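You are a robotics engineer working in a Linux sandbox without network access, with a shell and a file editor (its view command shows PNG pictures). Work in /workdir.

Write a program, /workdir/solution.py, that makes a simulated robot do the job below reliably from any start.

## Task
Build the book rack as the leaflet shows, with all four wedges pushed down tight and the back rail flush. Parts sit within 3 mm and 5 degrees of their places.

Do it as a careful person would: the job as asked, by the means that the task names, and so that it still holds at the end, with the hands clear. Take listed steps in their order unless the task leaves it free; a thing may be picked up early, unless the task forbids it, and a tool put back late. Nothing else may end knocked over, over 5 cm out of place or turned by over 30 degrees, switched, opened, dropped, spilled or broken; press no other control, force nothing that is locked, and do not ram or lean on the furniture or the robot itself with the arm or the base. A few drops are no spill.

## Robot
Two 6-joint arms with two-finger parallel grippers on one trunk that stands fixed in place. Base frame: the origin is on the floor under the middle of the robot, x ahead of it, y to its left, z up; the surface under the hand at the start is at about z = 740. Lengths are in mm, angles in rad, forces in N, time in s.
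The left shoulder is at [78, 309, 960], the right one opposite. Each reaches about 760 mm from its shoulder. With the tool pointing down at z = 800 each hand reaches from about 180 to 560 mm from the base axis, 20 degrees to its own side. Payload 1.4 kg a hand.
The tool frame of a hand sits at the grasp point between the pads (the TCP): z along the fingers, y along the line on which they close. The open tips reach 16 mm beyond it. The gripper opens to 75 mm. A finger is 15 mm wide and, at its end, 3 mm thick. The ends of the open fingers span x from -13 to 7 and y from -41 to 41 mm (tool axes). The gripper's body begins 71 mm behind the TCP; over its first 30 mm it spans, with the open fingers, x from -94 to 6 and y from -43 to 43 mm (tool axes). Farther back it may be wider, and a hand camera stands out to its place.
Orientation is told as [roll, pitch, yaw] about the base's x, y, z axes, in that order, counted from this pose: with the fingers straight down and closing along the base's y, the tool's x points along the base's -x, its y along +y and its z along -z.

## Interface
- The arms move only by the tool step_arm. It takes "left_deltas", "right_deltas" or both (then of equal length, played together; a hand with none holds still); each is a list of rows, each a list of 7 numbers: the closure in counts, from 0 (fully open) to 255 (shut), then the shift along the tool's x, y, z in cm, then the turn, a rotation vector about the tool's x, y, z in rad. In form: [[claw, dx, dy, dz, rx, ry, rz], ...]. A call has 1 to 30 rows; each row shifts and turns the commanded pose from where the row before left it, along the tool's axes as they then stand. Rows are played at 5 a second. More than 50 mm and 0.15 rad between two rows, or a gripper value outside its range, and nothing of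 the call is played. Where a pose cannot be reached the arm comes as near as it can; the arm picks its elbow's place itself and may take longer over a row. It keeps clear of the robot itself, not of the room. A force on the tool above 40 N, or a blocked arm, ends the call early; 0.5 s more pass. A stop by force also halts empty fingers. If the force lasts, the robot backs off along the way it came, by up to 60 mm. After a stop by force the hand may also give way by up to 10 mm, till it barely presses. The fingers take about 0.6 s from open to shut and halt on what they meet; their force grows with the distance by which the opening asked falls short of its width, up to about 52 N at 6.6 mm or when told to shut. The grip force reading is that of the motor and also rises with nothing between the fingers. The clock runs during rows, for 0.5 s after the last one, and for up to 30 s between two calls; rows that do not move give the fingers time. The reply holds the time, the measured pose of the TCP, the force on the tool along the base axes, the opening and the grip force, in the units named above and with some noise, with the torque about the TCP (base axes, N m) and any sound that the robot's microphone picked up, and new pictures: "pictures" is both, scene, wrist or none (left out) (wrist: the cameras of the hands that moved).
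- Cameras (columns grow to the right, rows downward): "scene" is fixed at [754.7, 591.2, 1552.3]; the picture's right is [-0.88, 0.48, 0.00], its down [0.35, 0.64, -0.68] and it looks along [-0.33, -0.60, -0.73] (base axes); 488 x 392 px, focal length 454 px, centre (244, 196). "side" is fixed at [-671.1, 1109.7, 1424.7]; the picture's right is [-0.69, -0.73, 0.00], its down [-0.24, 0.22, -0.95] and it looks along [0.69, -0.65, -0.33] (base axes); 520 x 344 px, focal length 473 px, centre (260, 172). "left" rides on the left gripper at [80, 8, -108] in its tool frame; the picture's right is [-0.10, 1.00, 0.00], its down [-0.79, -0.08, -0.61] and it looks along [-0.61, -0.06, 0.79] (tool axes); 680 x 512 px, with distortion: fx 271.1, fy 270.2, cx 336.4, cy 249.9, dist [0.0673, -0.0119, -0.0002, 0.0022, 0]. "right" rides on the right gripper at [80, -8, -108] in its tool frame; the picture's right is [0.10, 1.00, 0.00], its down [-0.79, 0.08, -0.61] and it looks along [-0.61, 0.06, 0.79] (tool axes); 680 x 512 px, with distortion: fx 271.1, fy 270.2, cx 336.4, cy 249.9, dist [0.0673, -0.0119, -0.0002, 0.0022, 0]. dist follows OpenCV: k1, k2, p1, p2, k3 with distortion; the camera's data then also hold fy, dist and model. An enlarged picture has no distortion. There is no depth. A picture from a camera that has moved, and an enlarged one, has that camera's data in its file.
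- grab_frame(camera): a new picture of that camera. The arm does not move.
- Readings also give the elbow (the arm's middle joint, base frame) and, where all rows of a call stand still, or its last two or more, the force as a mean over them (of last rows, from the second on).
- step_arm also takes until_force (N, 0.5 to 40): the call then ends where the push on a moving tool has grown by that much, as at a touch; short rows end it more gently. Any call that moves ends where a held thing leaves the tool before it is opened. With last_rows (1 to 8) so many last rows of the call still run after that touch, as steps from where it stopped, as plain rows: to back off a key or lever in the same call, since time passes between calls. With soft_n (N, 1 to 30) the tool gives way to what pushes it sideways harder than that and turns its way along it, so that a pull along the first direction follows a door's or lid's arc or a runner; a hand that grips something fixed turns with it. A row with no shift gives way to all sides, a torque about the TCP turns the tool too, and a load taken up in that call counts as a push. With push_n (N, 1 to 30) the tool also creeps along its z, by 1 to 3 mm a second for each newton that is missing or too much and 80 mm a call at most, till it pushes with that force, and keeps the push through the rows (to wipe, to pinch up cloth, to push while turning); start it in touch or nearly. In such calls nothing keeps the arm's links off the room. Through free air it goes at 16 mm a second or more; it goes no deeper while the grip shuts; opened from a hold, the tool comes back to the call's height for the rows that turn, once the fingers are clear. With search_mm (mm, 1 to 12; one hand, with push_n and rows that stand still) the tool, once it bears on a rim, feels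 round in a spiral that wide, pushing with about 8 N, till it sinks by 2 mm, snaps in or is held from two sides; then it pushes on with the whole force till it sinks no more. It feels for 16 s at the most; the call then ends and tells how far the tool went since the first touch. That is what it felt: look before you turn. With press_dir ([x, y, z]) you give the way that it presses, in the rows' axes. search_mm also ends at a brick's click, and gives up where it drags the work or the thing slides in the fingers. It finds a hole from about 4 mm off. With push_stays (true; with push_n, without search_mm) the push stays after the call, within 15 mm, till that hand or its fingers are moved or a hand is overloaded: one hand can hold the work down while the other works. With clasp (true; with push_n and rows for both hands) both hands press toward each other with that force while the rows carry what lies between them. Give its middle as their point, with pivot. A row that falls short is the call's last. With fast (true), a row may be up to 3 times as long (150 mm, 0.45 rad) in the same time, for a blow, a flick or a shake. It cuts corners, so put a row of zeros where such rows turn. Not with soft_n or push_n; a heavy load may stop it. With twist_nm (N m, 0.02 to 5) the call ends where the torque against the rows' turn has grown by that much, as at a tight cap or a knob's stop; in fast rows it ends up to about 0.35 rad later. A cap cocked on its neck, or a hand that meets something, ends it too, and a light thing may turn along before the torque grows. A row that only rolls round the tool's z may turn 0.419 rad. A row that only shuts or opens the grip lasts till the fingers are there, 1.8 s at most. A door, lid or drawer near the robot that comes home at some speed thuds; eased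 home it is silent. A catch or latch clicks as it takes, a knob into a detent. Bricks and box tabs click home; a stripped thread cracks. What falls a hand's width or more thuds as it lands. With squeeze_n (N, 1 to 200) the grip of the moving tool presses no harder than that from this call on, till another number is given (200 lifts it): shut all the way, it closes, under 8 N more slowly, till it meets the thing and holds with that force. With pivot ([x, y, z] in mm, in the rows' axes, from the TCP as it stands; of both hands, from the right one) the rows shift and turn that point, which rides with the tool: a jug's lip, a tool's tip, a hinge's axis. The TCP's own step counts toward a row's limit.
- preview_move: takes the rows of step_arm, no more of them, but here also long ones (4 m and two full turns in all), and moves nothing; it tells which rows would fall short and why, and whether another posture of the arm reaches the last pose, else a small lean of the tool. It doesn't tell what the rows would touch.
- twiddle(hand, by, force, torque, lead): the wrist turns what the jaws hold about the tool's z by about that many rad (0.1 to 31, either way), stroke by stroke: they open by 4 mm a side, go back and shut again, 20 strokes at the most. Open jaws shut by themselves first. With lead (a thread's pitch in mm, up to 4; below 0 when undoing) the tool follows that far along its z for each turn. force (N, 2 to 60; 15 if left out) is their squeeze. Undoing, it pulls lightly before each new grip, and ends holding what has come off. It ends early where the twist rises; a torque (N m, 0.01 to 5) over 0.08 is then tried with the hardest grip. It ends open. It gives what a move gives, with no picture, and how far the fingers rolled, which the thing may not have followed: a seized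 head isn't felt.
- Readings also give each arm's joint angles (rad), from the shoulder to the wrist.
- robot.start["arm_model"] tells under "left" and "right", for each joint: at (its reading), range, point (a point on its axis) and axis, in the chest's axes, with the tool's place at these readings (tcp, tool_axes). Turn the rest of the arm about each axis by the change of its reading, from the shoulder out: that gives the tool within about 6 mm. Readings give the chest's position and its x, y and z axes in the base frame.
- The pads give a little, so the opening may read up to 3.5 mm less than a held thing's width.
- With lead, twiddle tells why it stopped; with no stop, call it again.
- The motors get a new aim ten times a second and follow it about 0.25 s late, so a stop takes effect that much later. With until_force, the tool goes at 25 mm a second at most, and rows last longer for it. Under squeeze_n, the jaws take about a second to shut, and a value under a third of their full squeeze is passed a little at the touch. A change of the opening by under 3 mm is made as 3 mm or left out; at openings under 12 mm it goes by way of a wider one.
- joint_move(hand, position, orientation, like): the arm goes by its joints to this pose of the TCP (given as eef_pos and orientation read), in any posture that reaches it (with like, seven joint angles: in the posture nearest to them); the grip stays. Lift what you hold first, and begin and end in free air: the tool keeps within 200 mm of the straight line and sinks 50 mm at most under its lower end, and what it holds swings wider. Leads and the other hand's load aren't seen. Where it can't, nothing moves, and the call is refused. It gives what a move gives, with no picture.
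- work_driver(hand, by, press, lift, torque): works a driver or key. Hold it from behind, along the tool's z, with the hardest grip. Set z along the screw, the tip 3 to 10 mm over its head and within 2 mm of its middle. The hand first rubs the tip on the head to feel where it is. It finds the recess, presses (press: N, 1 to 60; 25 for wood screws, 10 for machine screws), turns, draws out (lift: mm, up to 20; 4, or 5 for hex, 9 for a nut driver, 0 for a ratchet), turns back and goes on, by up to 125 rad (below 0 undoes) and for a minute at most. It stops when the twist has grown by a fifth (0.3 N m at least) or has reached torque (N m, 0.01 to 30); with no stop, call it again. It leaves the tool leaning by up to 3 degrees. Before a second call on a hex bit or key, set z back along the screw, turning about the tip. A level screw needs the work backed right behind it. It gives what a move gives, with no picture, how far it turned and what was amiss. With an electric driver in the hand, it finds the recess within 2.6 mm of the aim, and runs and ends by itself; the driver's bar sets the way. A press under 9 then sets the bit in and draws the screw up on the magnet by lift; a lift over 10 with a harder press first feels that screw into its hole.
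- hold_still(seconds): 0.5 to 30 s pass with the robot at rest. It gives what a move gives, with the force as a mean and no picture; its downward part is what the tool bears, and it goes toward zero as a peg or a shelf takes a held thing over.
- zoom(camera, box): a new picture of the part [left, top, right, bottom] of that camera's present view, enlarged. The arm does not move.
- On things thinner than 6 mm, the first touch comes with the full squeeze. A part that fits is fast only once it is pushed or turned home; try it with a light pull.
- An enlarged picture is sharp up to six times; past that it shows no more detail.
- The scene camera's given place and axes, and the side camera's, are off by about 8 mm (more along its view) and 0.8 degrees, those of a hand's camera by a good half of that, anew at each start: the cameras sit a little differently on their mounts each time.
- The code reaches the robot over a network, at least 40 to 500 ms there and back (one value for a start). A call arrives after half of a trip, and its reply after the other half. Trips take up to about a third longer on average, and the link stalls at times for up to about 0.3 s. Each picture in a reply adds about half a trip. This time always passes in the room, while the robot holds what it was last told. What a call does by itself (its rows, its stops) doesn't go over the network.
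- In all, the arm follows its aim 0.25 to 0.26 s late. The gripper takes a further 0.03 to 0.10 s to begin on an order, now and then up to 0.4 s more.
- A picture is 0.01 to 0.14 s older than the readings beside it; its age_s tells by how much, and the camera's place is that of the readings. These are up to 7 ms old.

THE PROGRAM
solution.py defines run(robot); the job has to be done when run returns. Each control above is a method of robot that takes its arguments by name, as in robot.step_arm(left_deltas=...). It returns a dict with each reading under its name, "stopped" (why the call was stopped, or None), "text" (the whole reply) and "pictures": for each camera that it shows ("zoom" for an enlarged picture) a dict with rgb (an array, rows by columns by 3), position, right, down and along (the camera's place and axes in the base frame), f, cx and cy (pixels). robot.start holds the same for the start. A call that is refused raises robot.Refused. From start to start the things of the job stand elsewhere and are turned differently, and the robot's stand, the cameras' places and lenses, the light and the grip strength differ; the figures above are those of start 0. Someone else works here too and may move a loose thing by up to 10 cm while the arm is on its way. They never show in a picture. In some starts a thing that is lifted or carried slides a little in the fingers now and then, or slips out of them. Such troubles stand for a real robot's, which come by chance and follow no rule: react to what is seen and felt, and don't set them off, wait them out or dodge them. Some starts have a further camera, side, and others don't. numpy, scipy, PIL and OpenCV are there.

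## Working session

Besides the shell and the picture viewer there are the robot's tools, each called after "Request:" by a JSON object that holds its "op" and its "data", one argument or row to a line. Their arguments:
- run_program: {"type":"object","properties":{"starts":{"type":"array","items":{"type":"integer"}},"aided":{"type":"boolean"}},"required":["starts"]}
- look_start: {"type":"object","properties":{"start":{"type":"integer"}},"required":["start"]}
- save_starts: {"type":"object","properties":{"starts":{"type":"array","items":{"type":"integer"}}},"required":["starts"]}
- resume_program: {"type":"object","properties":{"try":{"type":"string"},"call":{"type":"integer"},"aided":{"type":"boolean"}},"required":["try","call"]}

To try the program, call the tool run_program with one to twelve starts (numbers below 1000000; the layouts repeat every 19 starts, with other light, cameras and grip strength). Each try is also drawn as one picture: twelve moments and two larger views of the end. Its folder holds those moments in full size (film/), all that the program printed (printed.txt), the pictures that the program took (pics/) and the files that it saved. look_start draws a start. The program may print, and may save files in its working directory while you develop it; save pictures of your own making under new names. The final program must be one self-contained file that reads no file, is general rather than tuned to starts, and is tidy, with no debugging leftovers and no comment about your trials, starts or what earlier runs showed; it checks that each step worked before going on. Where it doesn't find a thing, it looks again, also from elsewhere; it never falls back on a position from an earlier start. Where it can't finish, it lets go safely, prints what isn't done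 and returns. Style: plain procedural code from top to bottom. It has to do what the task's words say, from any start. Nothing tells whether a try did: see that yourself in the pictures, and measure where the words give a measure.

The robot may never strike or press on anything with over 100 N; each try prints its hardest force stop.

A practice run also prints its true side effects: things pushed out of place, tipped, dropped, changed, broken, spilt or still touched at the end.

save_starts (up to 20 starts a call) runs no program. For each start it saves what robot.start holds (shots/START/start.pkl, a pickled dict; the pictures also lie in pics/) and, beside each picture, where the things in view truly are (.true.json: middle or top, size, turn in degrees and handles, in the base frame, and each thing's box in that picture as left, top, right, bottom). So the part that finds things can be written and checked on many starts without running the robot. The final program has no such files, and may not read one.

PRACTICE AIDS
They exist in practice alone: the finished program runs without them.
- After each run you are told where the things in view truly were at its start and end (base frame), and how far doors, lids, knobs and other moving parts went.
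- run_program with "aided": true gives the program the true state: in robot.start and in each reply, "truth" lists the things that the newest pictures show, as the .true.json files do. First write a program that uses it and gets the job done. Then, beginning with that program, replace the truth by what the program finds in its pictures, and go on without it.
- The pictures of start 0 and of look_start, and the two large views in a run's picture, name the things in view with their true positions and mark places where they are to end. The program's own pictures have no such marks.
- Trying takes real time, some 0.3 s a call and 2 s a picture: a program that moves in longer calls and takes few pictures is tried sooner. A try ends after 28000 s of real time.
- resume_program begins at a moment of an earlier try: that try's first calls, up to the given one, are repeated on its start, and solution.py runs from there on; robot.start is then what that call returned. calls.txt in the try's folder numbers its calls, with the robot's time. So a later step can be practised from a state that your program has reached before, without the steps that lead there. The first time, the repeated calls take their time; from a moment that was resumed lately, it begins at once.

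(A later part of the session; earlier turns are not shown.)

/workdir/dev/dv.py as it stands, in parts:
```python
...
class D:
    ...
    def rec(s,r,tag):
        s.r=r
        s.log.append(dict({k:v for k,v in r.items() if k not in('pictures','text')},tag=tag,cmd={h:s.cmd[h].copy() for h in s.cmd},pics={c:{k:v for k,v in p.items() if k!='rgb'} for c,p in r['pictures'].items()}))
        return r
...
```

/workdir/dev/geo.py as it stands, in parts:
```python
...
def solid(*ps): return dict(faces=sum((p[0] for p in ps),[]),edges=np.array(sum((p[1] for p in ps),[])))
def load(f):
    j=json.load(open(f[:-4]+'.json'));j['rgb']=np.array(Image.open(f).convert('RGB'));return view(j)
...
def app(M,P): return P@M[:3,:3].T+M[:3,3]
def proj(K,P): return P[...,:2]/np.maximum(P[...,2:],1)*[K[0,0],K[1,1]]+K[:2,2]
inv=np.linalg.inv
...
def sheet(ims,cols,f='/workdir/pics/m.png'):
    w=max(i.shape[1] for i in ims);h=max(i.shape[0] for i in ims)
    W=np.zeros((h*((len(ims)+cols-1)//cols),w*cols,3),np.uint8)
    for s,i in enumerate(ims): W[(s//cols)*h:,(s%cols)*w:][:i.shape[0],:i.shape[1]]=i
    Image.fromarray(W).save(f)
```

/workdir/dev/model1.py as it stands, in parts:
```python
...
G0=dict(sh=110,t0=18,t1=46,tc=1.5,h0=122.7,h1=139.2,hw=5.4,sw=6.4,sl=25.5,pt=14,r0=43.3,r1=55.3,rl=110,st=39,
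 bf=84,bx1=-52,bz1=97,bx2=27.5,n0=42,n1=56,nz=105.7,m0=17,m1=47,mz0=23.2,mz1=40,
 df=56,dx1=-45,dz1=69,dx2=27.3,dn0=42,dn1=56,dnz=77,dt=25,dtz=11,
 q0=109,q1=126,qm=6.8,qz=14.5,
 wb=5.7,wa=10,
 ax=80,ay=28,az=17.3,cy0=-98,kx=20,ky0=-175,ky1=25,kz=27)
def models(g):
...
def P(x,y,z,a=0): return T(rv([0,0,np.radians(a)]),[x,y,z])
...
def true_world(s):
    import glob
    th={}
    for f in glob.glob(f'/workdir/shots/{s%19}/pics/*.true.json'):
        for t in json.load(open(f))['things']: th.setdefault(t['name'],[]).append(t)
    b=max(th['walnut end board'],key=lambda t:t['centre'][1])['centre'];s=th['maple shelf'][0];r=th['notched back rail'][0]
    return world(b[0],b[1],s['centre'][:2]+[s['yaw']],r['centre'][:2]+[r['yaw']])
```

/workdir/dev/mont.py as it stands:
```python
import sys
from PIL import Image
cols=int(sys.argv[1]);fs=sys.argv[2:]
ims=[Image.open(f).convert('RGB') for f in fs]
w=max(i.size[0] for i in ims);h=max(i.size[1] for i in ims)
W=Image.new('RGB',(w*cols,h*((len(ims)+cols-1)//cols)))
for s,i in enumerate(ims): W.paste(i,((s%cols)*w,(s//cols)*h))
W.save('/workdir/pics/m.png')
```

View /workdir/start0/pics/000_scene.png

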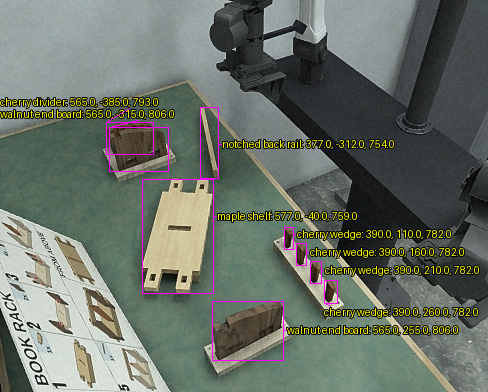

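View /workdir/start0/pics/000_left.png

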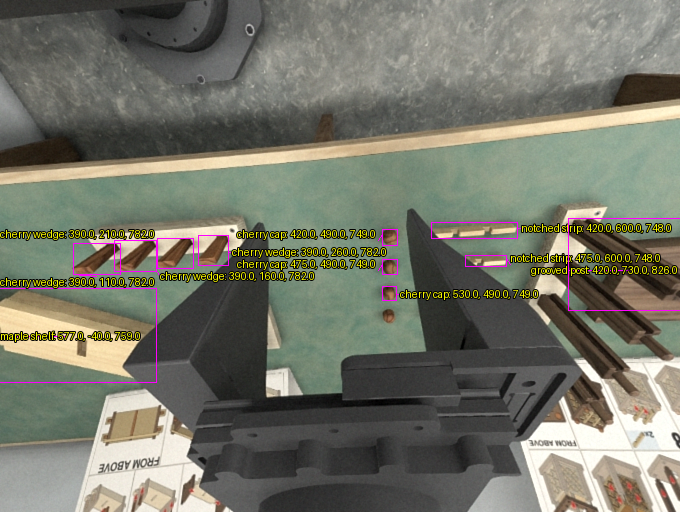

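```bash
cd /workdir/dev; cat > lay.py <<'E'
from model1 import *
import glob,pickle
import matplotlib
E
python3 -c "import matplotlib; print(matplotlib.__version__)"; cat > lay.py <<'E'
from model1 import *
import glob,pickle
ims=[]
for s in range(19):
    th={}
    for f in glob.glob(f'/workdir/shots/{s}/pics/*.true.json'):
        for t in json.load(open(f))['things']: th.setdefault(t['name'],[]).append(t)
    W=true_world(s)
    st=pickle.load(open(f'/workdir/shots/{s}/start.pkl','rb'))
    yaw=lambda M:round(np.degrees(np.arctan2(M[1,0],M[0,0]))+90)%180-90
    lf=[(k,v[0]['centre']) for k,v in th.items() if 'leaf' in k or 'card' in k]
    print(s,W[2][1][:2,3],'shelf',W[0][1][:2,3],yaw(W[0][1]),'rail',W[1][1][:2,3],yaw(W[1][1]),list(st['pictures']),st['left_eef_pos'],st['right_eef_pos'],lf)
    im=np.full((330,500,3),255,np.uint8)
    def px(P): return np.c_[(700-P[:,1])*.4,(820-P[:,0])*.4]
    Ms=models(G0)
    for n,M in W:
        E=Ms[n]['edges']
        for a,b in zip(px(app(M,E[:,0])),px(app(M,E[:,1]))): cv2.line(im,tuple(a.astype(int)),tuple(b.astype(int)),(0,0,0))
    for y in(300,-300):
        c=px(np.array([[60,y]]))[0].astype(int);cv2.circle(im,tuple(c),int(480*.4),(255,0,0));cv2.circle(im,tuple(c),3,(255,0,0))
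    cv2.putText(im,str(s),(10,30),0,1,(0,0,255),2)
    ims.append(im[20:,60:])
sheet(ims,4)
E
python3 lay.py; cat ../shots/0/pics/000_scene.true.json | head -c 1500
```

```text
0 [565. 255.] shelf [577. -40.] -33 rail [ 377. -312.] -18 ['scene', 'right', 'left', 'side'] [280.5, 430.7, 973.2] [292.1, -159.8, 975.7] []
1 [565. 355.] shelf [554.  58.] -5 rail [398. -60.] 1 ['scene', 'right', 'left', 'side'] [301.8, 145.4, 975.3] [268.8, -56.7, 1011.8] []
2 [565. 305.] shelf [560.  56.] 9 rail [ 412. -241.] -14 ['scene', 'right', 'left', 'side'] [299.0, 143.2, 976.0] [264.0, -458.8, 973.1] []
3 [565. 405.] shelf [521.  83.] 6 rail [378. -49.] -17 ['scene', 'right', 'left', 'side'] [317.5, 237.1, 975.1] [287.1, -415.9, 973.9] []
4 [515. 255.] shelf [474. -95.] -9 rail [600. -39.] 2 ['scene', 'right', 'left', 'side'] [309.6, 123.2, 976.1] [306.0, -129.8, 976.6] []
5 [565. 305.] shelf [525. 115.] -18 rail [ 393. -200.] -33 ['scene', 'right', 'left', 'side'] [299.6, 144.6, 1000.0] [301.8, -138.1, 975.8] []
6 [565. 305.] shelf [558.  60.] -28 rail [ 394. -255.] 30 ['scene', 'right', 'left', 'side'] [261.3, 461.9, 1019.0] [308.7, -129.7, 976.3] []
7 [515. 455.] shelf [532. 233.] 19 rail [339. -31.] 20 ['scene', 'right', 'left', 'side'] [318.6, 313.0, 1007.9] [271.3, 9.5, 998.3] []
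8 [565. 255.] shelf [538. -49.] 2 rail [ 353. -102.] -24 ['scene', 'right', 'left', 'side'] [273.6, 448.9, 972.0] [294.0, -155.7, 975.5] []
9 [565. 355.] shelf [565. 182.] 44 rail [ 404. -173.] -12 ['scene', 'right', 'left', 'side'] [232.9, 495.3, 972.4] [269.6, -50.6, 975.4] []
10 [565. 305.] shelf [563. -43.] 35 rail [ 357. -125.] -12 ['scene', 'right', 'left', 'side'] [309.7, 117.9, 976.4] [306.3, -128.8, 1009.9] []
11 [515. 355.] shelf [508.  88.] -11 rail [364.  11.] -4 ['scene', 'right', 'left', 'side'] [325.9, 270.8, 974.6] [265.3, -75.3, 974.7] []
12 [565. 305.] shelf [598.  53.] -23 rail [446. -80.] 1 ['scene', 'right', 'left', 'side'] [301.1, 137.3, 1017.5] [274.0, -449.2, 1002.8] []
13 [515. 305.] shelf [497.  34.] 2 rail [ 348. -238.] 23 ['scene', 'right', 'left', 'side'] [312.7, 108.4, 977.3] [297.0, -152.1, 976.1] []
14 [565. 305.] shelf [568. -21.] 19 rail [ 384. -147.] -11 ['scene', 'right', 'left', 'side'] [301.7, 148.4, 1000.1] [317.3, -107.0, 976.5] []
15 [515. 355.] shelf [465. 176.] -3 rail [ 333. -169.] 17 ['scene', 'right', 'left', 'side'] [316.1, 242.0, 1026.6] [269.3, -59.4, 975.6] [('book rack leaflet', [696.0, 104.0, 873.0])]
16 [515. 255.] shelf [544. -61.] 18 rail [315. -62.] 16 ['scene', 'right', 'left', 'side'] [303.6, 138.8, 976.1] [284.1, -174.3, 1011.9] []
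17 [565. 305.] shelf [569.  79.] 44 rail [355. -90.] -7 ['scene', 'right', 'left', 'side'] [341.8, 196.3, 976.9] [309.1, -119.3, 976.9] []
18 [515. 405.] shelf [548. 151.] 17 rail [345. -11.] 24 ['scene', 'right', 'left', 'side'] [312.7, 247.1, 1022.2] [295.7, -398.8, 972.2] []
{"time_s": 0.0, "things": [{"name": "maple shelf", "centre": [577.0, -40.0, 759.0], "size": [310.0, 120.0, 39.0], "yaw": 57.0, "tilt": 0, "foot_top_z": [740.0, 779.0], "box": [142, 179, 213, 293]}, {"name": "walnut end board", "centre": [565.0, 255.0, 806.0], "size": [15.0, 132.0, 120.0], "yaw": -90.0, "tilt": 0, "foot_top_z": [746.0, 866.0], "box": [212, 301, 283, 360]}, {"name": "walnut end board", "centre": [565.0, -315.0, 806.0], "size": [15.0, 132.0, 120.0], "yaw": -90.0, "tilt": 0, "foot_top_z": [746.0, 866.0], "box": [109, 127, 168, 171]}, {"name": "cherry wedge", "centre": [390.0, 260.0, 782.0], "size": [20.0, 10.0, 76.0], "yaw": -90.0, "tilt": 0, "foot_top_z": [744.0, 820.0], "box": [324, 280, 337, 303]}, {"name": "cherry wedge", "centre": [390.0, 210.0, 782.0], "size": [20.0, 10.0, 76.0], "yaw": -90.0, "tilt": 0, "foot_top_z": [744.0, 820.0], "box": [310, 261, 321, 283]}, {"name": "cherry wedge", "centre": [390.0, 160.0, 782.0], "size": [20.0, 10.0, 76.0], "yaw": -90.0, "tilt": 0, "foot_top_z": [744.0, 820.0], "box": [296, 243, 306, 265]}, {"name": "cherry wedge", "centre": [390.0, 110.0, 782.0], "size": [20.0, 10.0, 76.0], "yaw": -90.0, "tilt": 0, "foot_top_z": [744.0, 820.0], "box": [284, 227, 293, 249]}, {"name": "cherry divider", "centre": [565.0, -385.0, 793.0], "size": [12.0, 120.0, 91.0], "yaw": -90.0, "tilt": 0, "foot_top_z": [748.0, 839.0], "box": [106, 122, 153, 154]}, {"name": "notched back rail", "centre": [377.0, -312.0, 754.0], "size": [278.0, 12.0, 28Traceback (most recent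 call last):
  File "<string>", line 1, in <module>
    import matplotlib; print(matplotlib.__version__)
    ^^^^^^^^^^^^^^^^^
ModuleNotFoundError: No module named 'matplotlib'
```

View /workdir/pics/m.png

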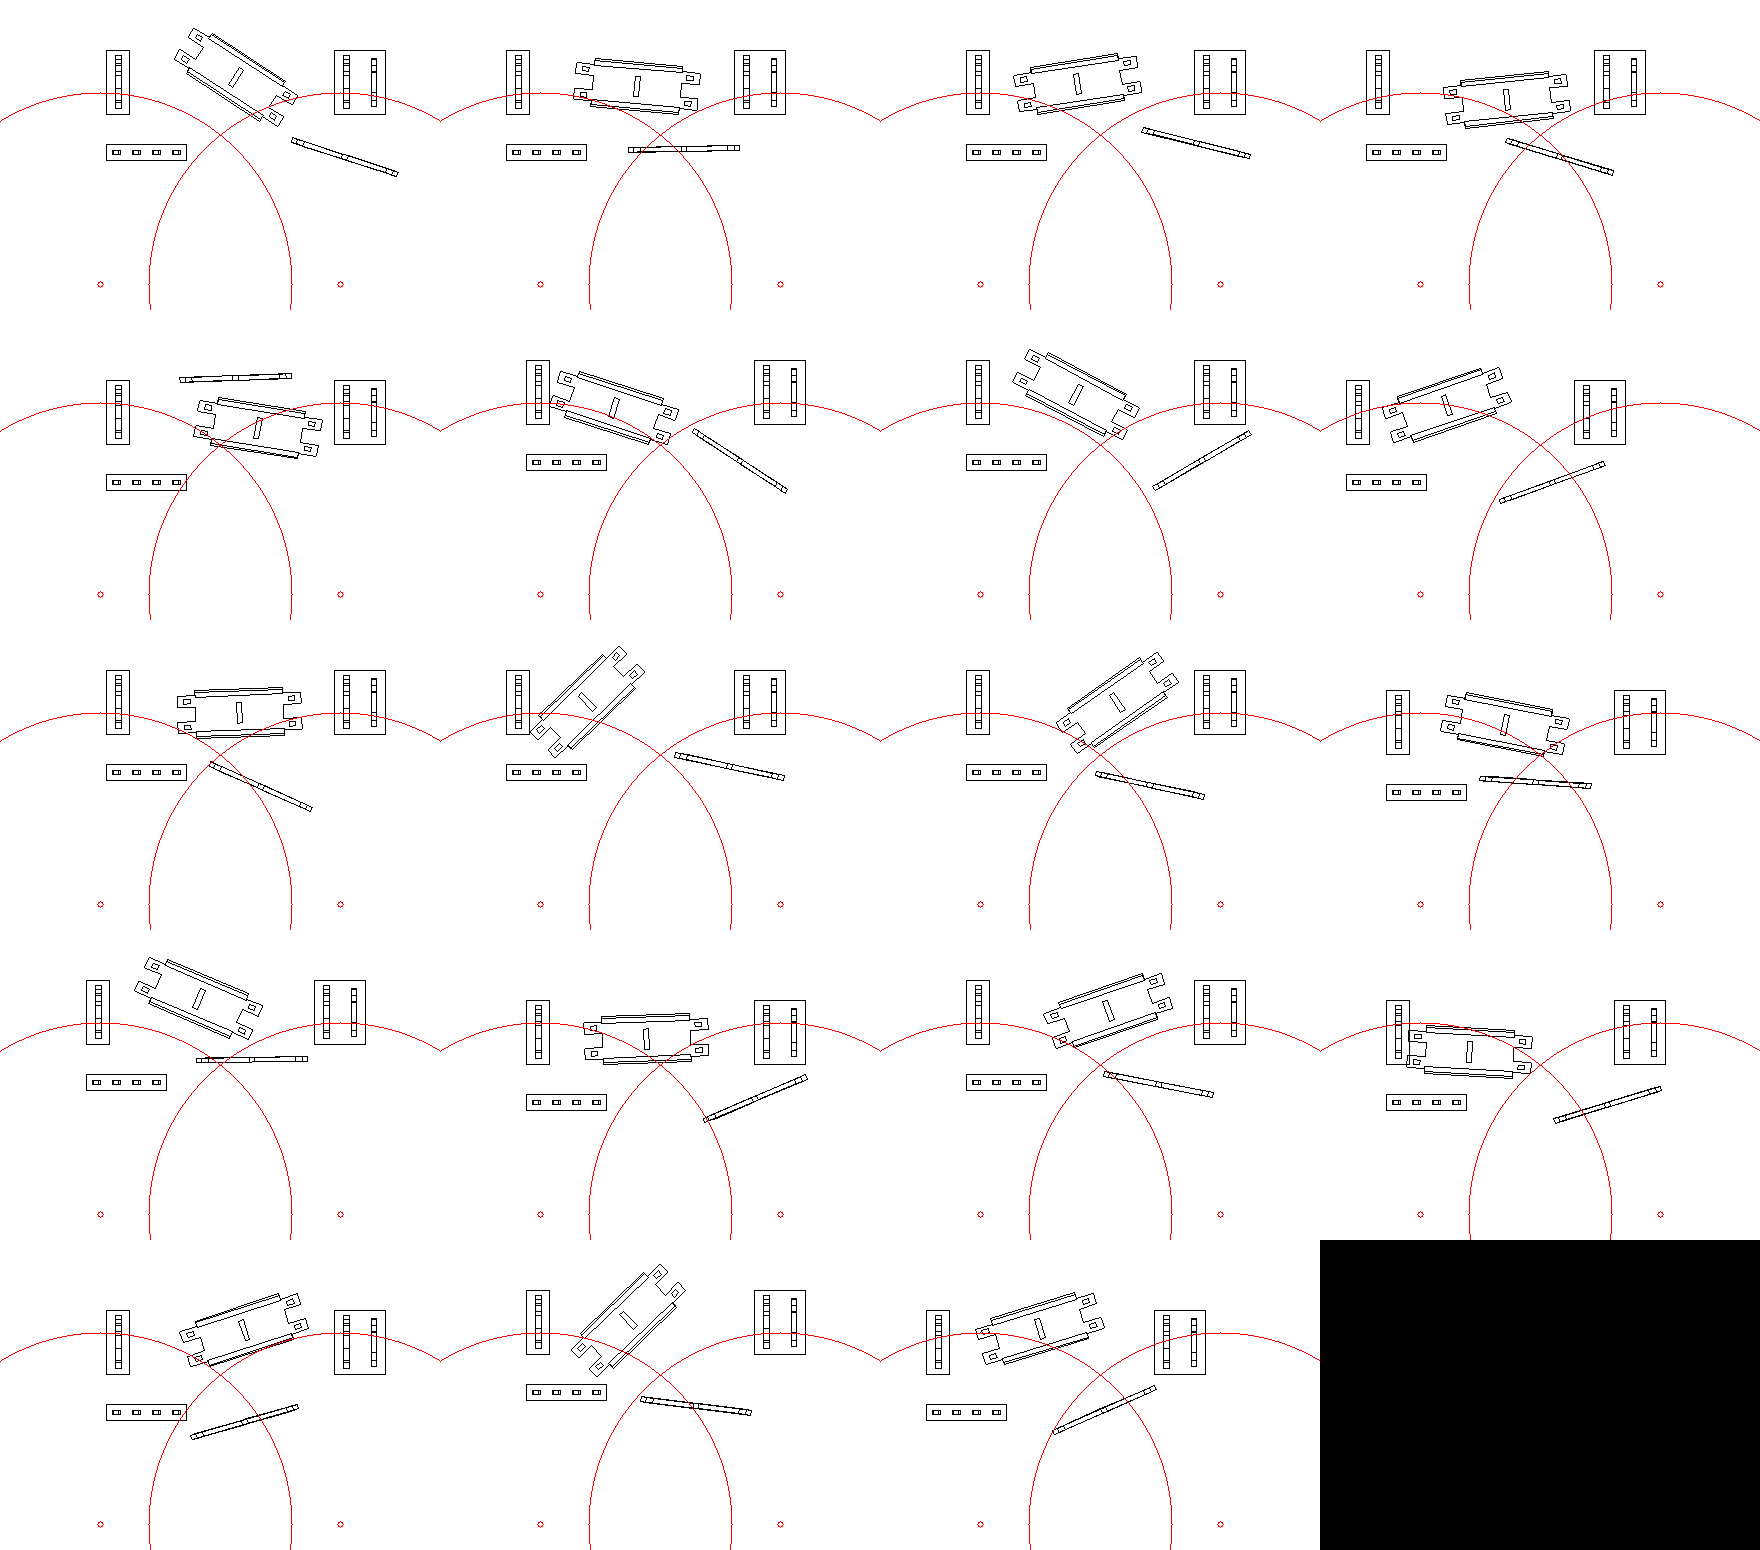

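```bash
cd /workdir; ls runs/010_start8/pics/*.png; python3 dev/mont.py 2 runs/010_start8/pics/004_zoom.png runs/010_start8/pics/008_zoom.png runs/010_start8/pics/026_zoom.png runs/010_start8/pics/029_zoom.png; cat runs/010_start8/pics/026_zoom.json; python3 -c "
import pickle
st=pickle.load(open('shots/0/start.pkl','rb'));print(st.keys());print({k:v for k,v in st['pictures']['left'].items() if k!='rgb'})"
```

```text
runs/010_start8/pics/000_left.png
runs/010_start8/pics/000_right.png
runs/010_start8/pics/000_scene.png
runs/010_start8/pics/000_side.png
runs/010_start8/pics/004_zoom.png
runs/010_start8/pics/006_zoom.png
runs/010_start8/pics/008_zoom.png
runs/010_start8/pics/011_zoom.png
runs/010_start8/pics/015_zoom.png
runs/010_start8/pics/017_zoom.png
runs/010_start8/pics/020_zoom.png
runs/010_start8/pics/022_zoom.png
runs/010_start8/pics/025_right.png
runs/010_start8/pics/026_zoom.png
runs/010_start8/pics/029_zoom.png
{"position": [428.1, -202.6, 1098.0], "right": [-0.995, -0.011, -0.0994], "down": [-0.0936, -0.2497, 0.9638], "along": [-0.0355, 0.9683, 0.2474], "f": 626.5, "cx": 350.7, "cy": 430.8, "age_s": 0.094}dict_keys(['stopped', 'text', 't', 'left_eef_pos', 'left_orientation', 'left_ft_force', 'left_ft_torque', 'left_opening', 'left_finger_force', 'left_joint angles', 'left_elbow', 'right_eef_pos', 'right_orientation', 'right_ft_force', 'right_ft_torque', 'right_opening', 'right_finger_force', 'right_joint angles', 'right_elbow', 'chest position', 'chest axes', 'pictures', 'arm_model'])
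{'position': array([ 202.8,  438.9, 1081.9]), 'right': array([ 0.08  ,  0.9967, -0.0139]), 'down': array([ 0.7992, -0.0559,  0.5984]), 'along': array([ 0.5957, -0.059 , -0.8011]), 'f': 271.1, 'cx': 336.4, 'cy': 249.9, 'fy': 270.2, 'dist': array([ 0.0673, -0.0119, -0.0002,  0.0022,  0.    ]), 'model': 'radial', 'age_s': 0.036}
```

View /workdir/pics/m.png

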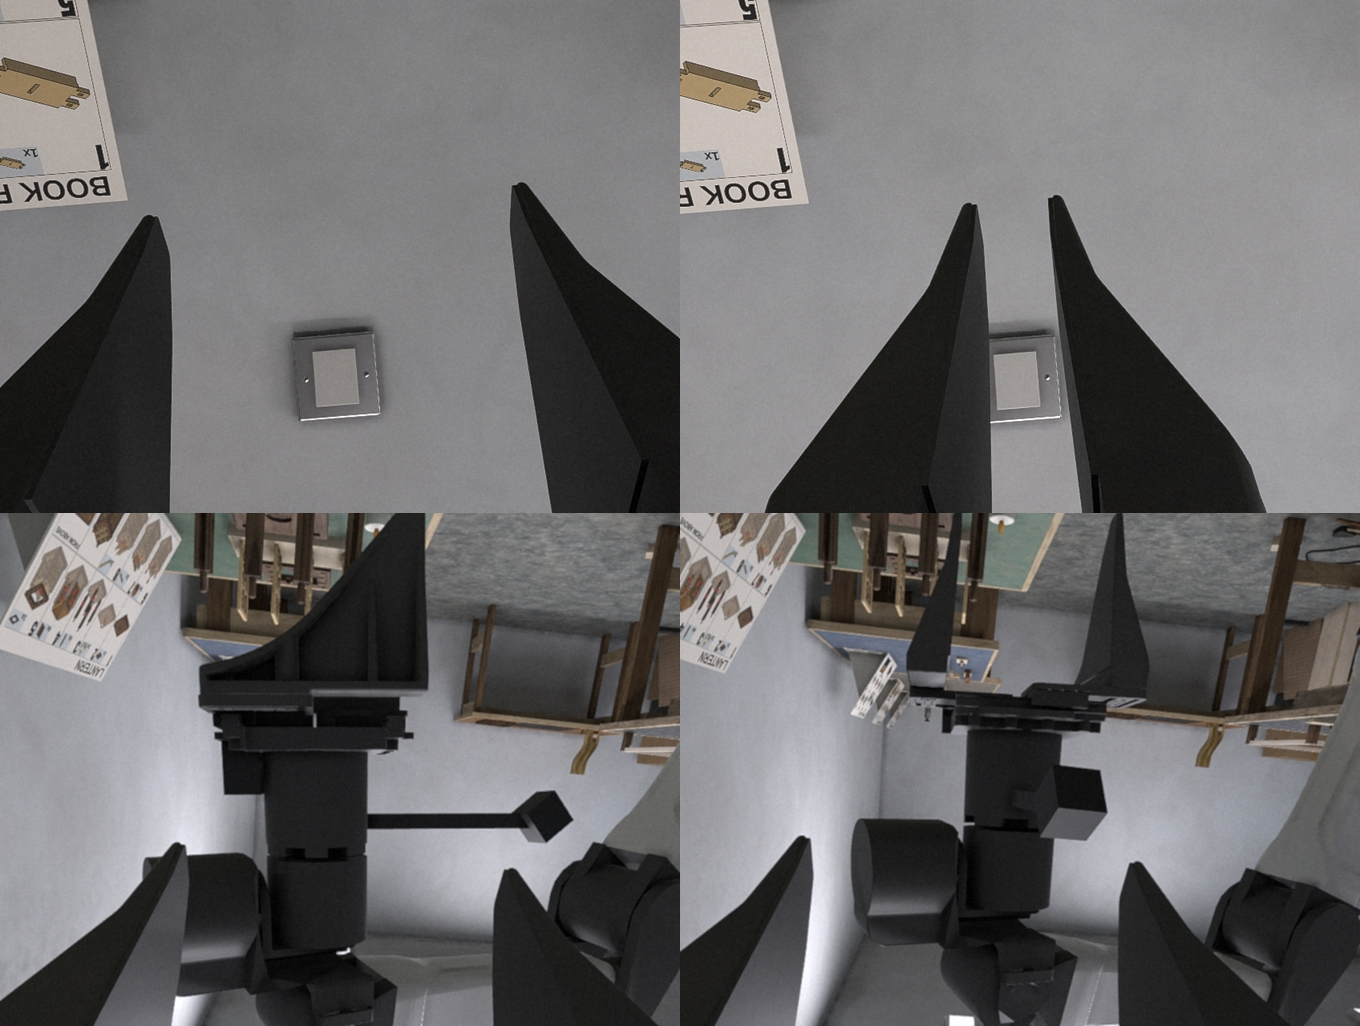

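```bash
cd /workdir/dev; cat > lay2.py <<'E'
from model1 import *
ims=[]
for s in range(19):
    W=true_world(s);v=load(f'/workdir/shots/{s}/pics/000_scene.png')
    M=inv(v['T'])@W[5][1]
    a=np.arange(400,-1000,-3.);b=np.arange(400,-380,-3.)
    Pp=np.zeros((len(b),len(a),3));Pp[...,1]=a[None];Pp[...,0]=b[:,None]
    U=proj(v['K'],app(M,Pp)).astype(np.float32)
    im=cv2.remap(v['rgb'],U[...,0],U[...,1],cv2.INTER_LINEAR)
    px=lambda x,y:(int((400-y)/3),int((400-x)/3))
    cv2.rectangle(im,px(-152-66,-370-175),px(-152+66,-370+175),(255,0,255))
    cv2.line(im,px(-230,-730),px(50,-730),(255,0,0))
    cv2.putText(im,str(s),(10,30),0,1,(0,0,255),2)
    ims.append(im)
sheet(ims,4)
E
python3 lay2.py
```

```text
(no output)
```

View /workdir/pics/m.png

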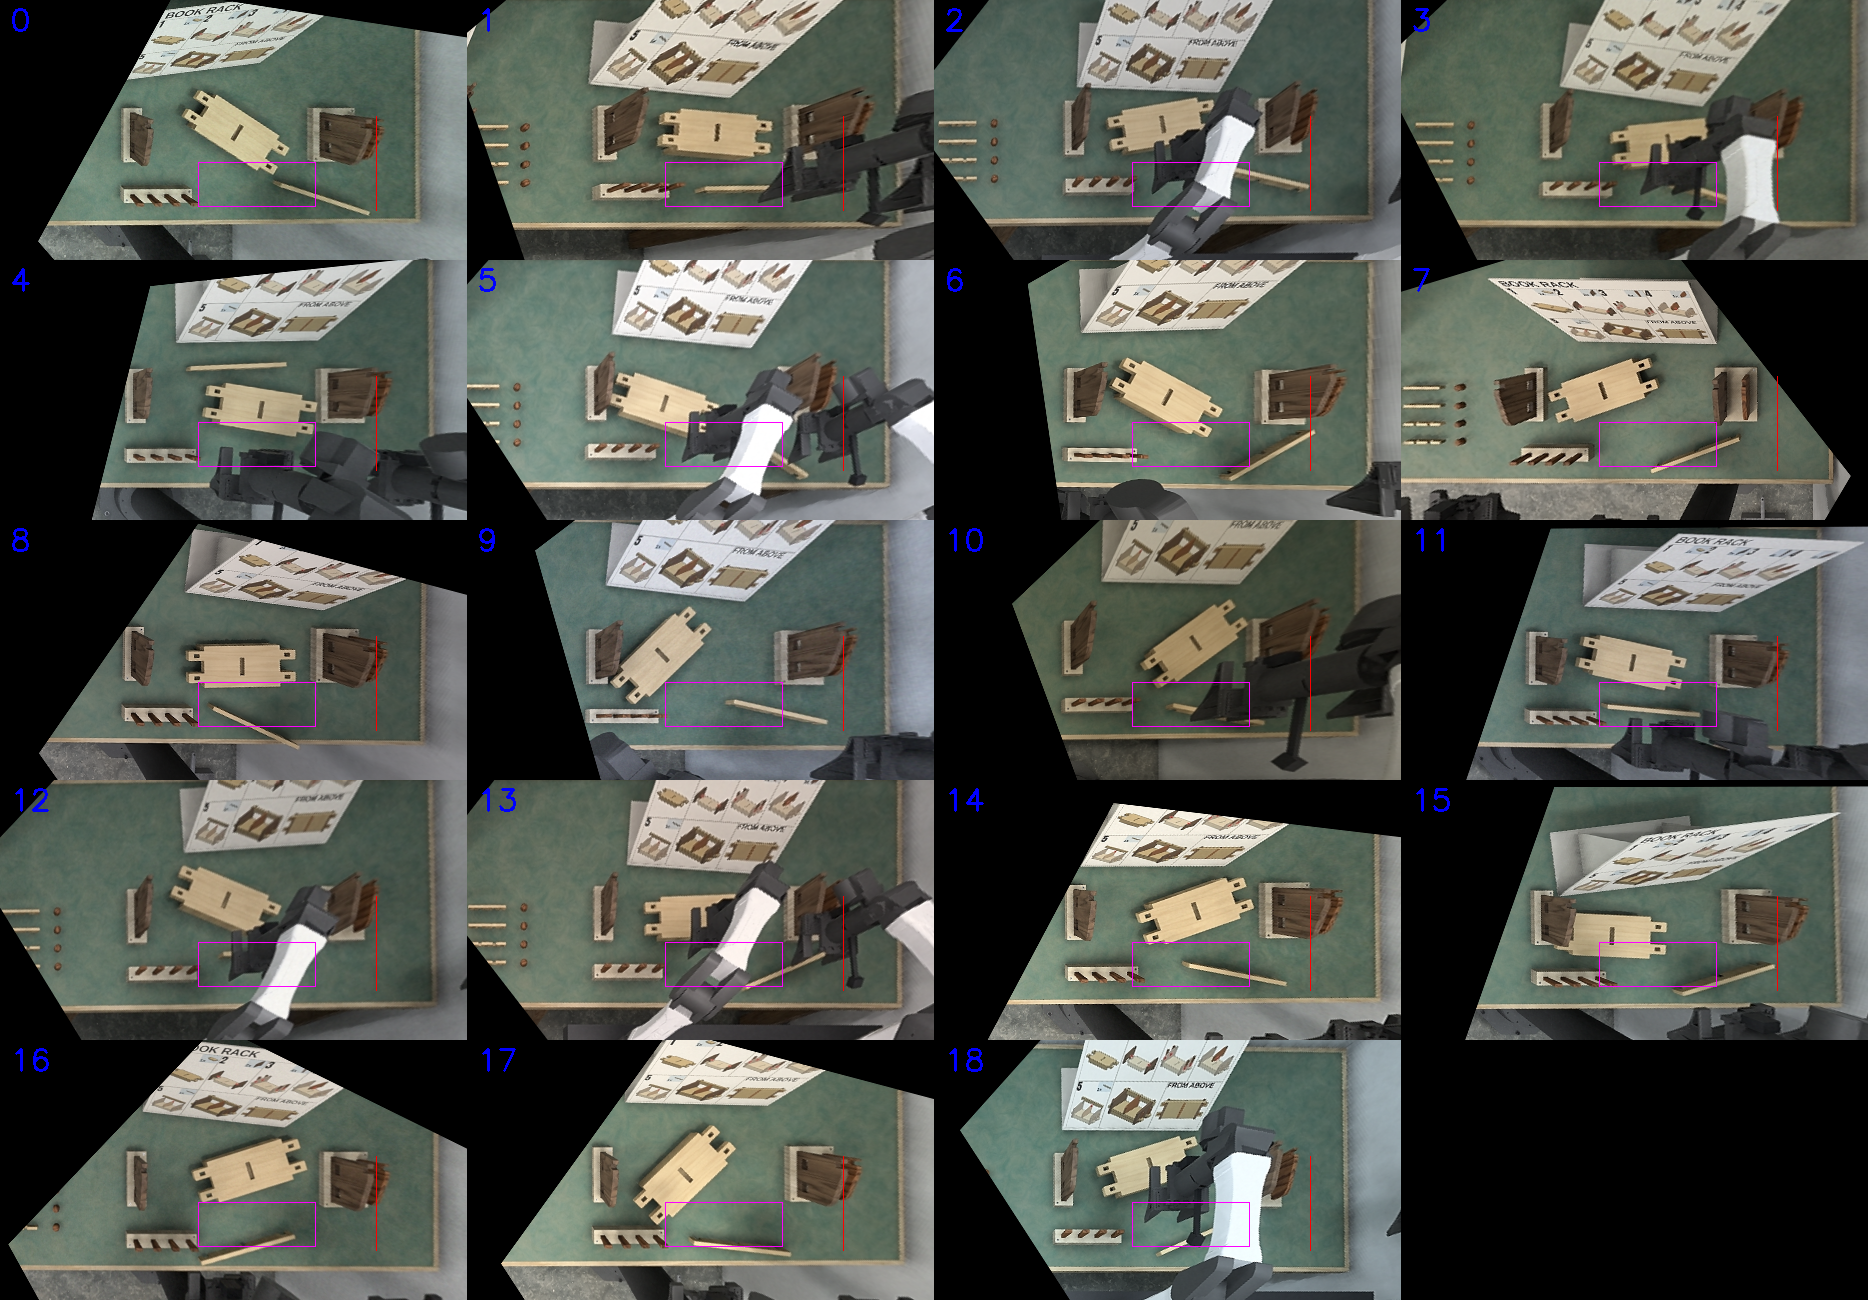

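```bash
mkdir -p /workdir/src && cd /workdir/src && cat > a_geo.py <<'E'
"""Builds the book rack: shelf, two end boards, four wedges, divider, back rail.

The arms are soft and their readings are some degrees off, so a Kalman filter holds the pose of every
part, camera and arm. Each picture corrects it by matching the edges of the parts' known shapes.
Lengths are in mm. A pose is a 4 x 4 matrix, a twist is (shift, rotation vector).
"""
import cv2
import numpy as np
from numpy.linalg import inv, norm, solve
from scipy.spatial.transform import Rotation

TABLE = 740.0
DEG = np.pi / 180
HANDS = ("left", "right")
SIDE = {"left": 1, "right": -1}
OTHER = {"left": "right", "right": "left"}


class Trouble(Exception):
    """A step did not work out."""


# ---------------------------------------------------------------- poses

def pose(axes, place):
    M = np.eye(4)
    M[:3, :3], M[:3, 3] = axes, place
    return M


def shift(x=0.0, y=0.0, z=0.0):
    return pose(np.eye(3), (x, y, z))


def turn(x=0.0, y=0.0, z=0.0):
    """The pose of a rotation vector given in degrees."""
    return expo(np.array([0, 0, 0, x, y, z]) * DEG)


def skew(w):
    return np.array([[0, -w[2], w[1]], [w[2], 0, -w[0]], [-w[1], w[0], 0]])


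def expo(twist):
    a, W = norm(twist[3:]) + 1e-5, skew(twist[3:])
    b, c = (1 - np.cos(a)) / a ** 2, (a - np.sin(a)) / a ** 3
    return pose(cv2.Rodrigues(np.array(twist[3:], float))[0], (np.eye(3) + b * W + c * W @ W) @ twist[:3])


def rotvec(M):
    return Rotation.from_matrix(M[:3, :3]).as_rotvec()


def twist_of(M):
    w = rotvec(M)
    W = skew(w)
    return np.r_[(np.eye(3) - W / 2 + W @ W / 12) @ M[:3, 3], w]


def adjoint(M):
    A = np.zeros((6, 6))
    A[:3, :3] = A[3:, 3:] = M[:3, :3]
    A[:3, 3:] = skew(M[:3, 3]) @ M[:3, :3]
    return A


def apply(M, points):
    return np.asarray(points) @ M[:3, :3].T + M[:3, 3]


def blend(A, B, share):
    """The pose that lies this share of the straight way from A to B."""
    axes = A[:3, :3] @ Rotation.from_rotvec(share * rotvec(inv(A) @ B)).as_matrix()
    return pose(axes, A[:3, 3] + share * (B[:3, 3] - A[:3, 3]))


def apart(A, B):
    """Distance in mm and angle in degrees between two poses."""
    return norm(A[:3, 3] - B[:3, 3]), norm(rotvec(inv(A) @ B)) / DEG


def yaw_of(M):
    return np.arctan2(-M[0, 1], M[1, 1]) / DEG


# ---------------------------------------------------------------- shapes
# Axes of every part as it sits in the rack: x to the back, y along the shelf, z up from its lowest point.

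def loft(*tubes):
    """Faces and edges of a solid. A tube is a row of cross-sections; the first is the outline, the others are holes."""
    outline = tubes[0]
    cap = np.cross(outline[0], np.roll(outline[0], -1, 0)).sum(0)
    sense = np.sign(cap @ (outline[-1, 0] - outline[0, 0]))
    cap = sense * cap / norm(cap)
    faces = [([t[0] for t in tubes], -cap), ([t[-1] for t in tubes], cap)]
    edges = []
    for t in tubes:
        u = np.roll(t, -1, 1)
        n = sense * np.cross(u[:-1] - t[:-1], t[1:] - t[:-1])
        n /= norm(n, axis=2, keepdims=True)
        for j in range(t.shape[1]):
            normals = [-cap, *n[:, j], cap]
            edges += [(t[i, j], u[i, j], normals[i], normals[i + 1]) for i in range(len(t))]
            for i in range(len(t) - 1):
                faces.append(([np.array([t[i, j], u[i, j], u[i + 1, j], t[i + 1, j]])], n[i, j]))
                edges.append((t[i, j], t[i + 1, j], n[i, j], n[i, j - 1]))
    return faces, edges


def prism(axes, low, high, outline, *holes):
    """An anticlockwise outline in the plane of the first two axes, drawn out along the third."""
    E = np.eye(3)[["xyz".index(a) for a in axes]]
    loops = [outline] + [h[::-1] for h in holes]
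    return loft(*[np.array([[(*p, level) for p in loop] for level in (low, high)]) @ E for loop in loops])


def rect(x0, x1, y0, y1):
    return [(x0, y0), (x1, y0), (x1, y1), (x0, y1)]


def block(x0, x1, y0, y1, z0, z1):
    return prism("xyz", z0, z1, rect(x0, x1, y0, y1))


def shape(solids, boxes=()):
    """Faces hide things, edges are matched in pictures, boxes and the points on the edges serve to keep clear."""
    edges = np.array([e for s in solids for e in s[1]])
    dots = np.vstack([np.linspace(a, b, int(norm(b - a) / 25) + 2) for a, b in edges[:, :2]])
    dots = dots[np.unique(np.round(dots / 6), axis=0, return_index=True)[1]]
    return {"faces": [f for s in solids for f in s[0]], "edges": edges, "dots": dots,
            "boxes": np.array(boxes, float).reshape(-1, 3, 2)}


def shelf_shape():
    half = [(60, 110), (46, 110), (46, 153.5), (44.5, 155), (19.5, 155), (18, 153.5), (18, 110)]
    end = half + [(-x, y) for x, y in half[::-1]]
    holes = [rect(x - 5.45, x + 5.45, y - 8.25, y + 8.25) for x in (-32, 32) for y in (-131, 131)]
    plate = prism("xyz", 25, 39, end + [(-x, -y) for x, y in end], rect(-25.5, 25.5, -6.4, 6.4), *holes)
    runners = [block(x - 6, x + 6, -110, 110, 0, 25) for x in (-49.5, 49.5)]
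    return shape([plate] + runners, [(-60, 60, -110, 110, 0, 39), (-46, -18, -155, 155, 25, 39), (18, 46, -155, 155, 25, 39)])


def board_shape():
    outline = [(-66, 0), (66, 0), (66, 120), (56, 120), (56, 105.7), (42, 105.7), (42, 120), (27.5, 120), (-52, 97), (-66, 84)]
    boxes = [(x, 66, -7.5, 7.5, 0, z) for x, z in ((-66, 97), (-45, 104), (-20, 112), (5, 120))]
    return shape([prism("xzy", -7.5, 7.5, outline, rect(17, 47, 23.2, 40), rect(-47, -17, 23.2, 40))], boxes)


def divider_shape():
    outline = [(-60, 11), (-25, 11), (-25, 0), (25, 0), (25, 11), (60, 11), (60, 91), (56, 91), (56, 77), (42, 77), (42, 91),
               (27.3, 91), (-45, 69), (-60, 56)]
    return shape([prism("xzy", -6, 6, outline)], [(x, 60, -6, 6, 11, z) for x, z in ((-60, 70), (-35, 81), (0, 91))])


def rail_shape():
    notches = [p for y, w in ((-117.5, 8.5), (0, 6.8), (117.5, 8.5)) for p in ((y - w, 0), (y - w, 14.5), (y + w, 14.5), (y + w, 0))]
    return shape([prism("yzx", -6, 6, [(-139, 0)] + notches + [(139, 0), (139, 28), (-139, 28)])], [(-6, 6, -139, 139, 0, 28)])


def finger_shape(side):
    """A finger in the axes of the tool, with its pad at y = 0."""
    sections = [[(x, side * y, z) for x, y in rect(x0, x1, 0, thick)] for z, x0, x1, thick in FINGER]
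    return shape([loft(np.array(sections))])


FINGER = [(16, 1, 4, 2), (11, -3, 6, 3), (0, -10, 6, 4.5), (-10, -17, 6, 6), (-27, -32, 6, 11.5),
          (-40, -49, 6, 15.5), (-49, -69, 6, 18.5), (-57, -94, 6, 21), (-71, -94, 6, 22)]
FINGERS = {side: finger_shape(side) for side in (1, -1)}
PALM_BOXES = [(-94, 6, -43, 43, -101, -66), (-74, -14, -30, 30, -200, -101)]
PALM = shape([block(*b) for b in PALM_BOXES + [(-14, 94, -12, 12, -122, -94)]], PALM_BOXES)
STAND_BOXES = [(-80, 80, -28, 28, 0, 17.3), (-80, 80, -668.5, -542, 0, 17.3), (-195, -155, -170, 30, 0, 27.3)]
STANDS = shape([block(*b) for b in STAND_BOXES], STAND_BOXES)
SHELF, BOARD, DIVIDER, RAIL = shelf_shape(), board_shape(), divider_shape(), rail_shape()
WEDGE = shape([prism("yzx", -5, 5, [(-5.7, 0), (5.7, 0), (10, 76), (-10, 76)])], [(-5, 5, -10, 10, 0, 76)])
WEDGES = ["wedge %d" % i for i in range(1, 5)]

# The kit as it comes: each part's shape and its place in the stands, counted from under the left board.
KIT = {"left board": (BOARD, shift(0, 0, 6)), "right board": (BOARD, shift(0, -570, 6)), "divider": (DIVIDER, shift(0, -640, 7.5)),
       **{name: (WEDGE, shift(-175, -145 + 50 * i, 4)) for i, name in enumerate(WEDGES)}}


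E
cat > b_arm.py <<'E'
# ---------------------------------------------------------------- arm geometry

JOINTS = [0, 1, 3, 4, 5, 6]
JOINT_POINTS = np.array([[0, 0, 919], [20, 0, 960], [20, 0, 1224], [265, 0, 1284], [304.5, 0, 1210], [265, 0, 1174.7]])
JOINT_AXES = np.array([[0, 0, 1], [0, 1, 0], [0, 1, 0], [0, 1, 0], [-1, 0, 0], [0, 0, -1.0]])
JOINT_ZERO = np.array([0, 0, 90, 90, 90, 0]) * DEG
JOINT_RANGE = np.array([[-2.58, 3.01], [-1.53, 2.05], [0.035, 3.05], [-1.536, 1.536], [0.035, 3.1], [-2.059, 2.059]])
DOWN = np.diag([-1.0, 1, -1, 1])
UPPER_ARM, FOREARM = 264.0, np.hypot(245, 60)


def forward(hand, q):
    """The tool's pose at these joint angles, each joint's twist, and a point on each joint."""
    M = shift(60, 300 * SIDE[hand])
    twists, points = np.zeros((6, 6)), np.zeros((6, 3))
    for i in range(6):
        axis = JOINT_AXES[i] * (1 if i in (1, 2, 3) else -SIDE[hand])
        points[i], along = apply(M, JOINT_POINTS[i]), M[:3, :3] @ axis
        twists[:, i] = np.r_[skew(points[i]) @ along, along]
        R = cv2.Rodrigues(axis * (q[i] - JOINT_ZERO[i]))[0]
        M = M @ pose(R, JOINT_POINTS[i] - R @ JOINT_POINTS[i])
    return M @ shift(221, 0, 1043.7) @ DOWN, twists, points


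def inverse(hand, M):
    """Joint angles for a tool pose, and the room left to stretch the arm, in mm (below 0: out of reach)."""
    wrist = apply(M, (-44, 0, -166.3)) - (60, 300 * SIDE[hand], 960)
    swing = np.arctan2(wrist[1], wrist[0])
    R = (turn(z=-swing / DEG) @ M @ DOWN)[:3, :3]
    pitch, roll, spin = np.arctan2(R[0, 2], R[2, 2]), -np.arcsin(np.clip(R[1, 2], -1, 1)), np.arctan2(R[1, 0], R[1, 1])
    out, up = np.hypot(*wrist[:2]) - 20 + 74 * np.sin(pitch), wrist[2] + 74 * np.cos(pitch)
    span = np.hypot(out, up)
    bend = np.arccos(np.clip((span ** 2 - UPPER_ARM ** 2 - FOREARM ** 2) / (2 * UPPER_ARM * FOREARM), -1, 1))
    shoulder = np.arctan2(out, up) - np.arctan2(FOREARM * np.sin(bend), UPPER_ARM + FOREARM * np.cos(bend))
    elbow = bend - np.arctan2(245, 60)
    s = SIDE[hand]
    return JOINT_ZERO + [-s * swing, shoulder, elbow, pitch - shoulder - elbow, s * roll, s * spin], UPPER_ARM + FOREARM - span


def reading(reply, hand):
    axes = Rotation.from_euler("xyz", reply[hand + "_orientation"]).as_matrix()
    return pose(axes, reply[hand + "_eef_pos"]) @ DOWN


E
cat > /workdir/dev/build.sh <<'E'
cd /workdir/src && cat [a-h]_*.py > /workdir/dev/sol.py
E
sh /workdir/dev/build.sh; cd /workdir/dev; cat > t3.py <<'E'
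from sol import *
import pickle
np.set_printoptions(precision=3,suppress=True,linewidth=170)
for s in range(19):
    st=pickle.load(open(f'/workdir/shots/{s}/start.pkl','rb'))
    o=[]
    for h in HANDS:
        q=np.array(st[h+'_joint angles'])[JOINTS];M=reading(st,h)
        p=st['pictures'][h];C=inv(M)@pose(np.c_[p['right'],p['down'],p['along']],p['position'])
        o+=[np.abs(inverse(h,M)[0]-q).max(),*apart(forward(h,q)[0],M)]
    print(s,np.array(o),st['chest position'],C[:3,3],C[:3,2],p['f'],st['pictures']['scene']['f'],st['pictures']['scene']['rgb'].shape)
rng=np.random.default_rng(0)
for h in HANDS:
    q=np.array([.3,.4,1.5,.7,1.1,-.9]);print(inverse(h,forward(h,q)[0]))
print(twist_of(expo(np.array([10,20,30,.1,.05,-.1]))))
E
python3 t3.py
```

```text
0 [0.001 0.294 0.02  0.001 0.334 0.137] [-0.2, 0.0, 960.0] [  80.184   -6.819 -107.755] [-0.61   0.062  0.79 ] 271.1 454.1 (392, 488, 3)
1 [0.002 0.321 0.128 0.002 0.485 0.136] [-0.0, 0.1, 960.2] [  80.803   -7.362 -107.887] [-0.608  0.06   0.791] 271.1 538.5 (392, 488, 3)
2 [0.001 0.377 0.12  0.002 0.395 0.117] [-0.0, 0.1, 960.0] [  80.334   -6.585 -107.837] [-0.611  0.058  0.79 ] 271.1 538.5 (392, 488, 3)
3 [0.002 0.266 0.064 0.002 0.425 0.072] [0.1, 0.0, 960.0] [  79.99    -7.021 -107.394] [-0.61  0.06  0.79] 271.1 538.5 (392, 488, 3)
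4 [0.001 0.389 0.04  0.001 0.411 0.073] [0.1, 0.1, 960.0] [  80.624   -7.497 -107.898] [-0.609  0.06   0.791] 271.1 425.0 (392, 488, 3)
5 [0.001 0.214 0.048 0.001 0.261 0.078] [-0.1, 0.1, 960.0] [  79.106   -8.265 -107.956] [-0.609  0.061  0.791] 271.1 538.5 (392, 488, 3)
6 [0.001 0.284 0.135 0.002 0.273 0.122] [-0.0, 0.1, 960.1] [  80.857   -7.803 -107.758] [-0.609  0.059  0.791] 271.1 480.5 (392, 488, 3)
7 [0.001 0.557 0.079 0.001 0.215 0.036] [0.0, -0.0, 960.0] [  80.602   -8.493 -108.094] [-0.607  0.059  0.792] 271.1 370.2 (392, 488, 3)
8 [0.001 0.468 0.108 0.    0.202 0.048] [0.1, -0.1, 959.9] [  79.583   -6.759 -107.834] [-0.609  0.059  0.791] 271.1 477.0 (392, 488, 3)
9 [0.    0.192 0.032 0.002 0.564 0.077] [-0.1, -0.0, 960.2] [  80.47    -7.856 -106.603] [-0.608  0.062  0.791] 271.1 457.6 (392, 488, 3)
10 [0.001 0.173 0.044 0.002 0.672 0.04 ] [-0.0, -0.0, 960.1] [  80.459   -7.516 -107.883] [-0.61   0.058  0.791] 271.1 429.1 (392, 488, 3)
11 [0.002 0.345 0.077 0.001 0.379 0.067] [0.1, 0.0, 960.1] [  80.447   -6.844 -107.721] [-0.609  0.06   0.791] 271.1 538.5 (392, 488, 3)
12 [0.001 0.387 0.04  0.001 0.198 0.08 ] [-0.1, 0.1, 959.8] [  80.426   -8.935 -107.882] [-0.609  0.06   0.791] 271.1 538.5 (392, 488, 3)
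13 [0.001 0.184 0.054 0.001 0.276 0.108] [0.1, 0.1, 960.0] [  78.867   -7.203 -107.919] [-0.61  0.06  0.79] 271.1 538.5 (392, 488, 3)
14 [0.001 0.563 0.066 0.002 0.438 0.157] [-0.0, 0.1, 960.2] [  79.7     -6.564 -107.726] [-0.61   0.061  0.79 ] 271.1 429.7 (392, 488, 3)
15 [0.003 0.55  0.086 0.002 0.482 0.044] [-0.1, 0.0, 959.9] [  79.981   -8.865 -107.886] [-0.609  0.06   0.791] 271.1 538.5 (392, 488, 3)
16 [0.001 0.447 0.077 0.001 0.382 0.105] [-0.0, -0.0, 960.1] [  79.58    -8.768 -107.707] [-0.609  0.059  0.791] 271.1 423.8 (392, 488, 3)
17 [0.001 0.175 0.056 0.001 0.416 0.049] [-0.1, -0.0, 960.0] [  79.048   -7.64  -108.088] [-0.609  0.059  0.791] 271.1 417.6 (392, 488, 3)
18 [0.002 0.467 0.133 0.002 0.434 0.133] [0.2, -0.1, 959.9] [  80.318   -6.891 -107.683] [-0.61   0.058  0.79 ] 271.1 538.5 (392, 488, 3)
(array([ 0.3,  0.4,  1.5,  0.7,  1.1, -0.9]), np.float64(99.02035197898937))
(array([ 0.3,  0.4,  1.5,  0.7,  1.1, -0.9]), np.float64(99.02035197898937))
[10.   20.   30.    0.1   0.05 -0.1 ]
```

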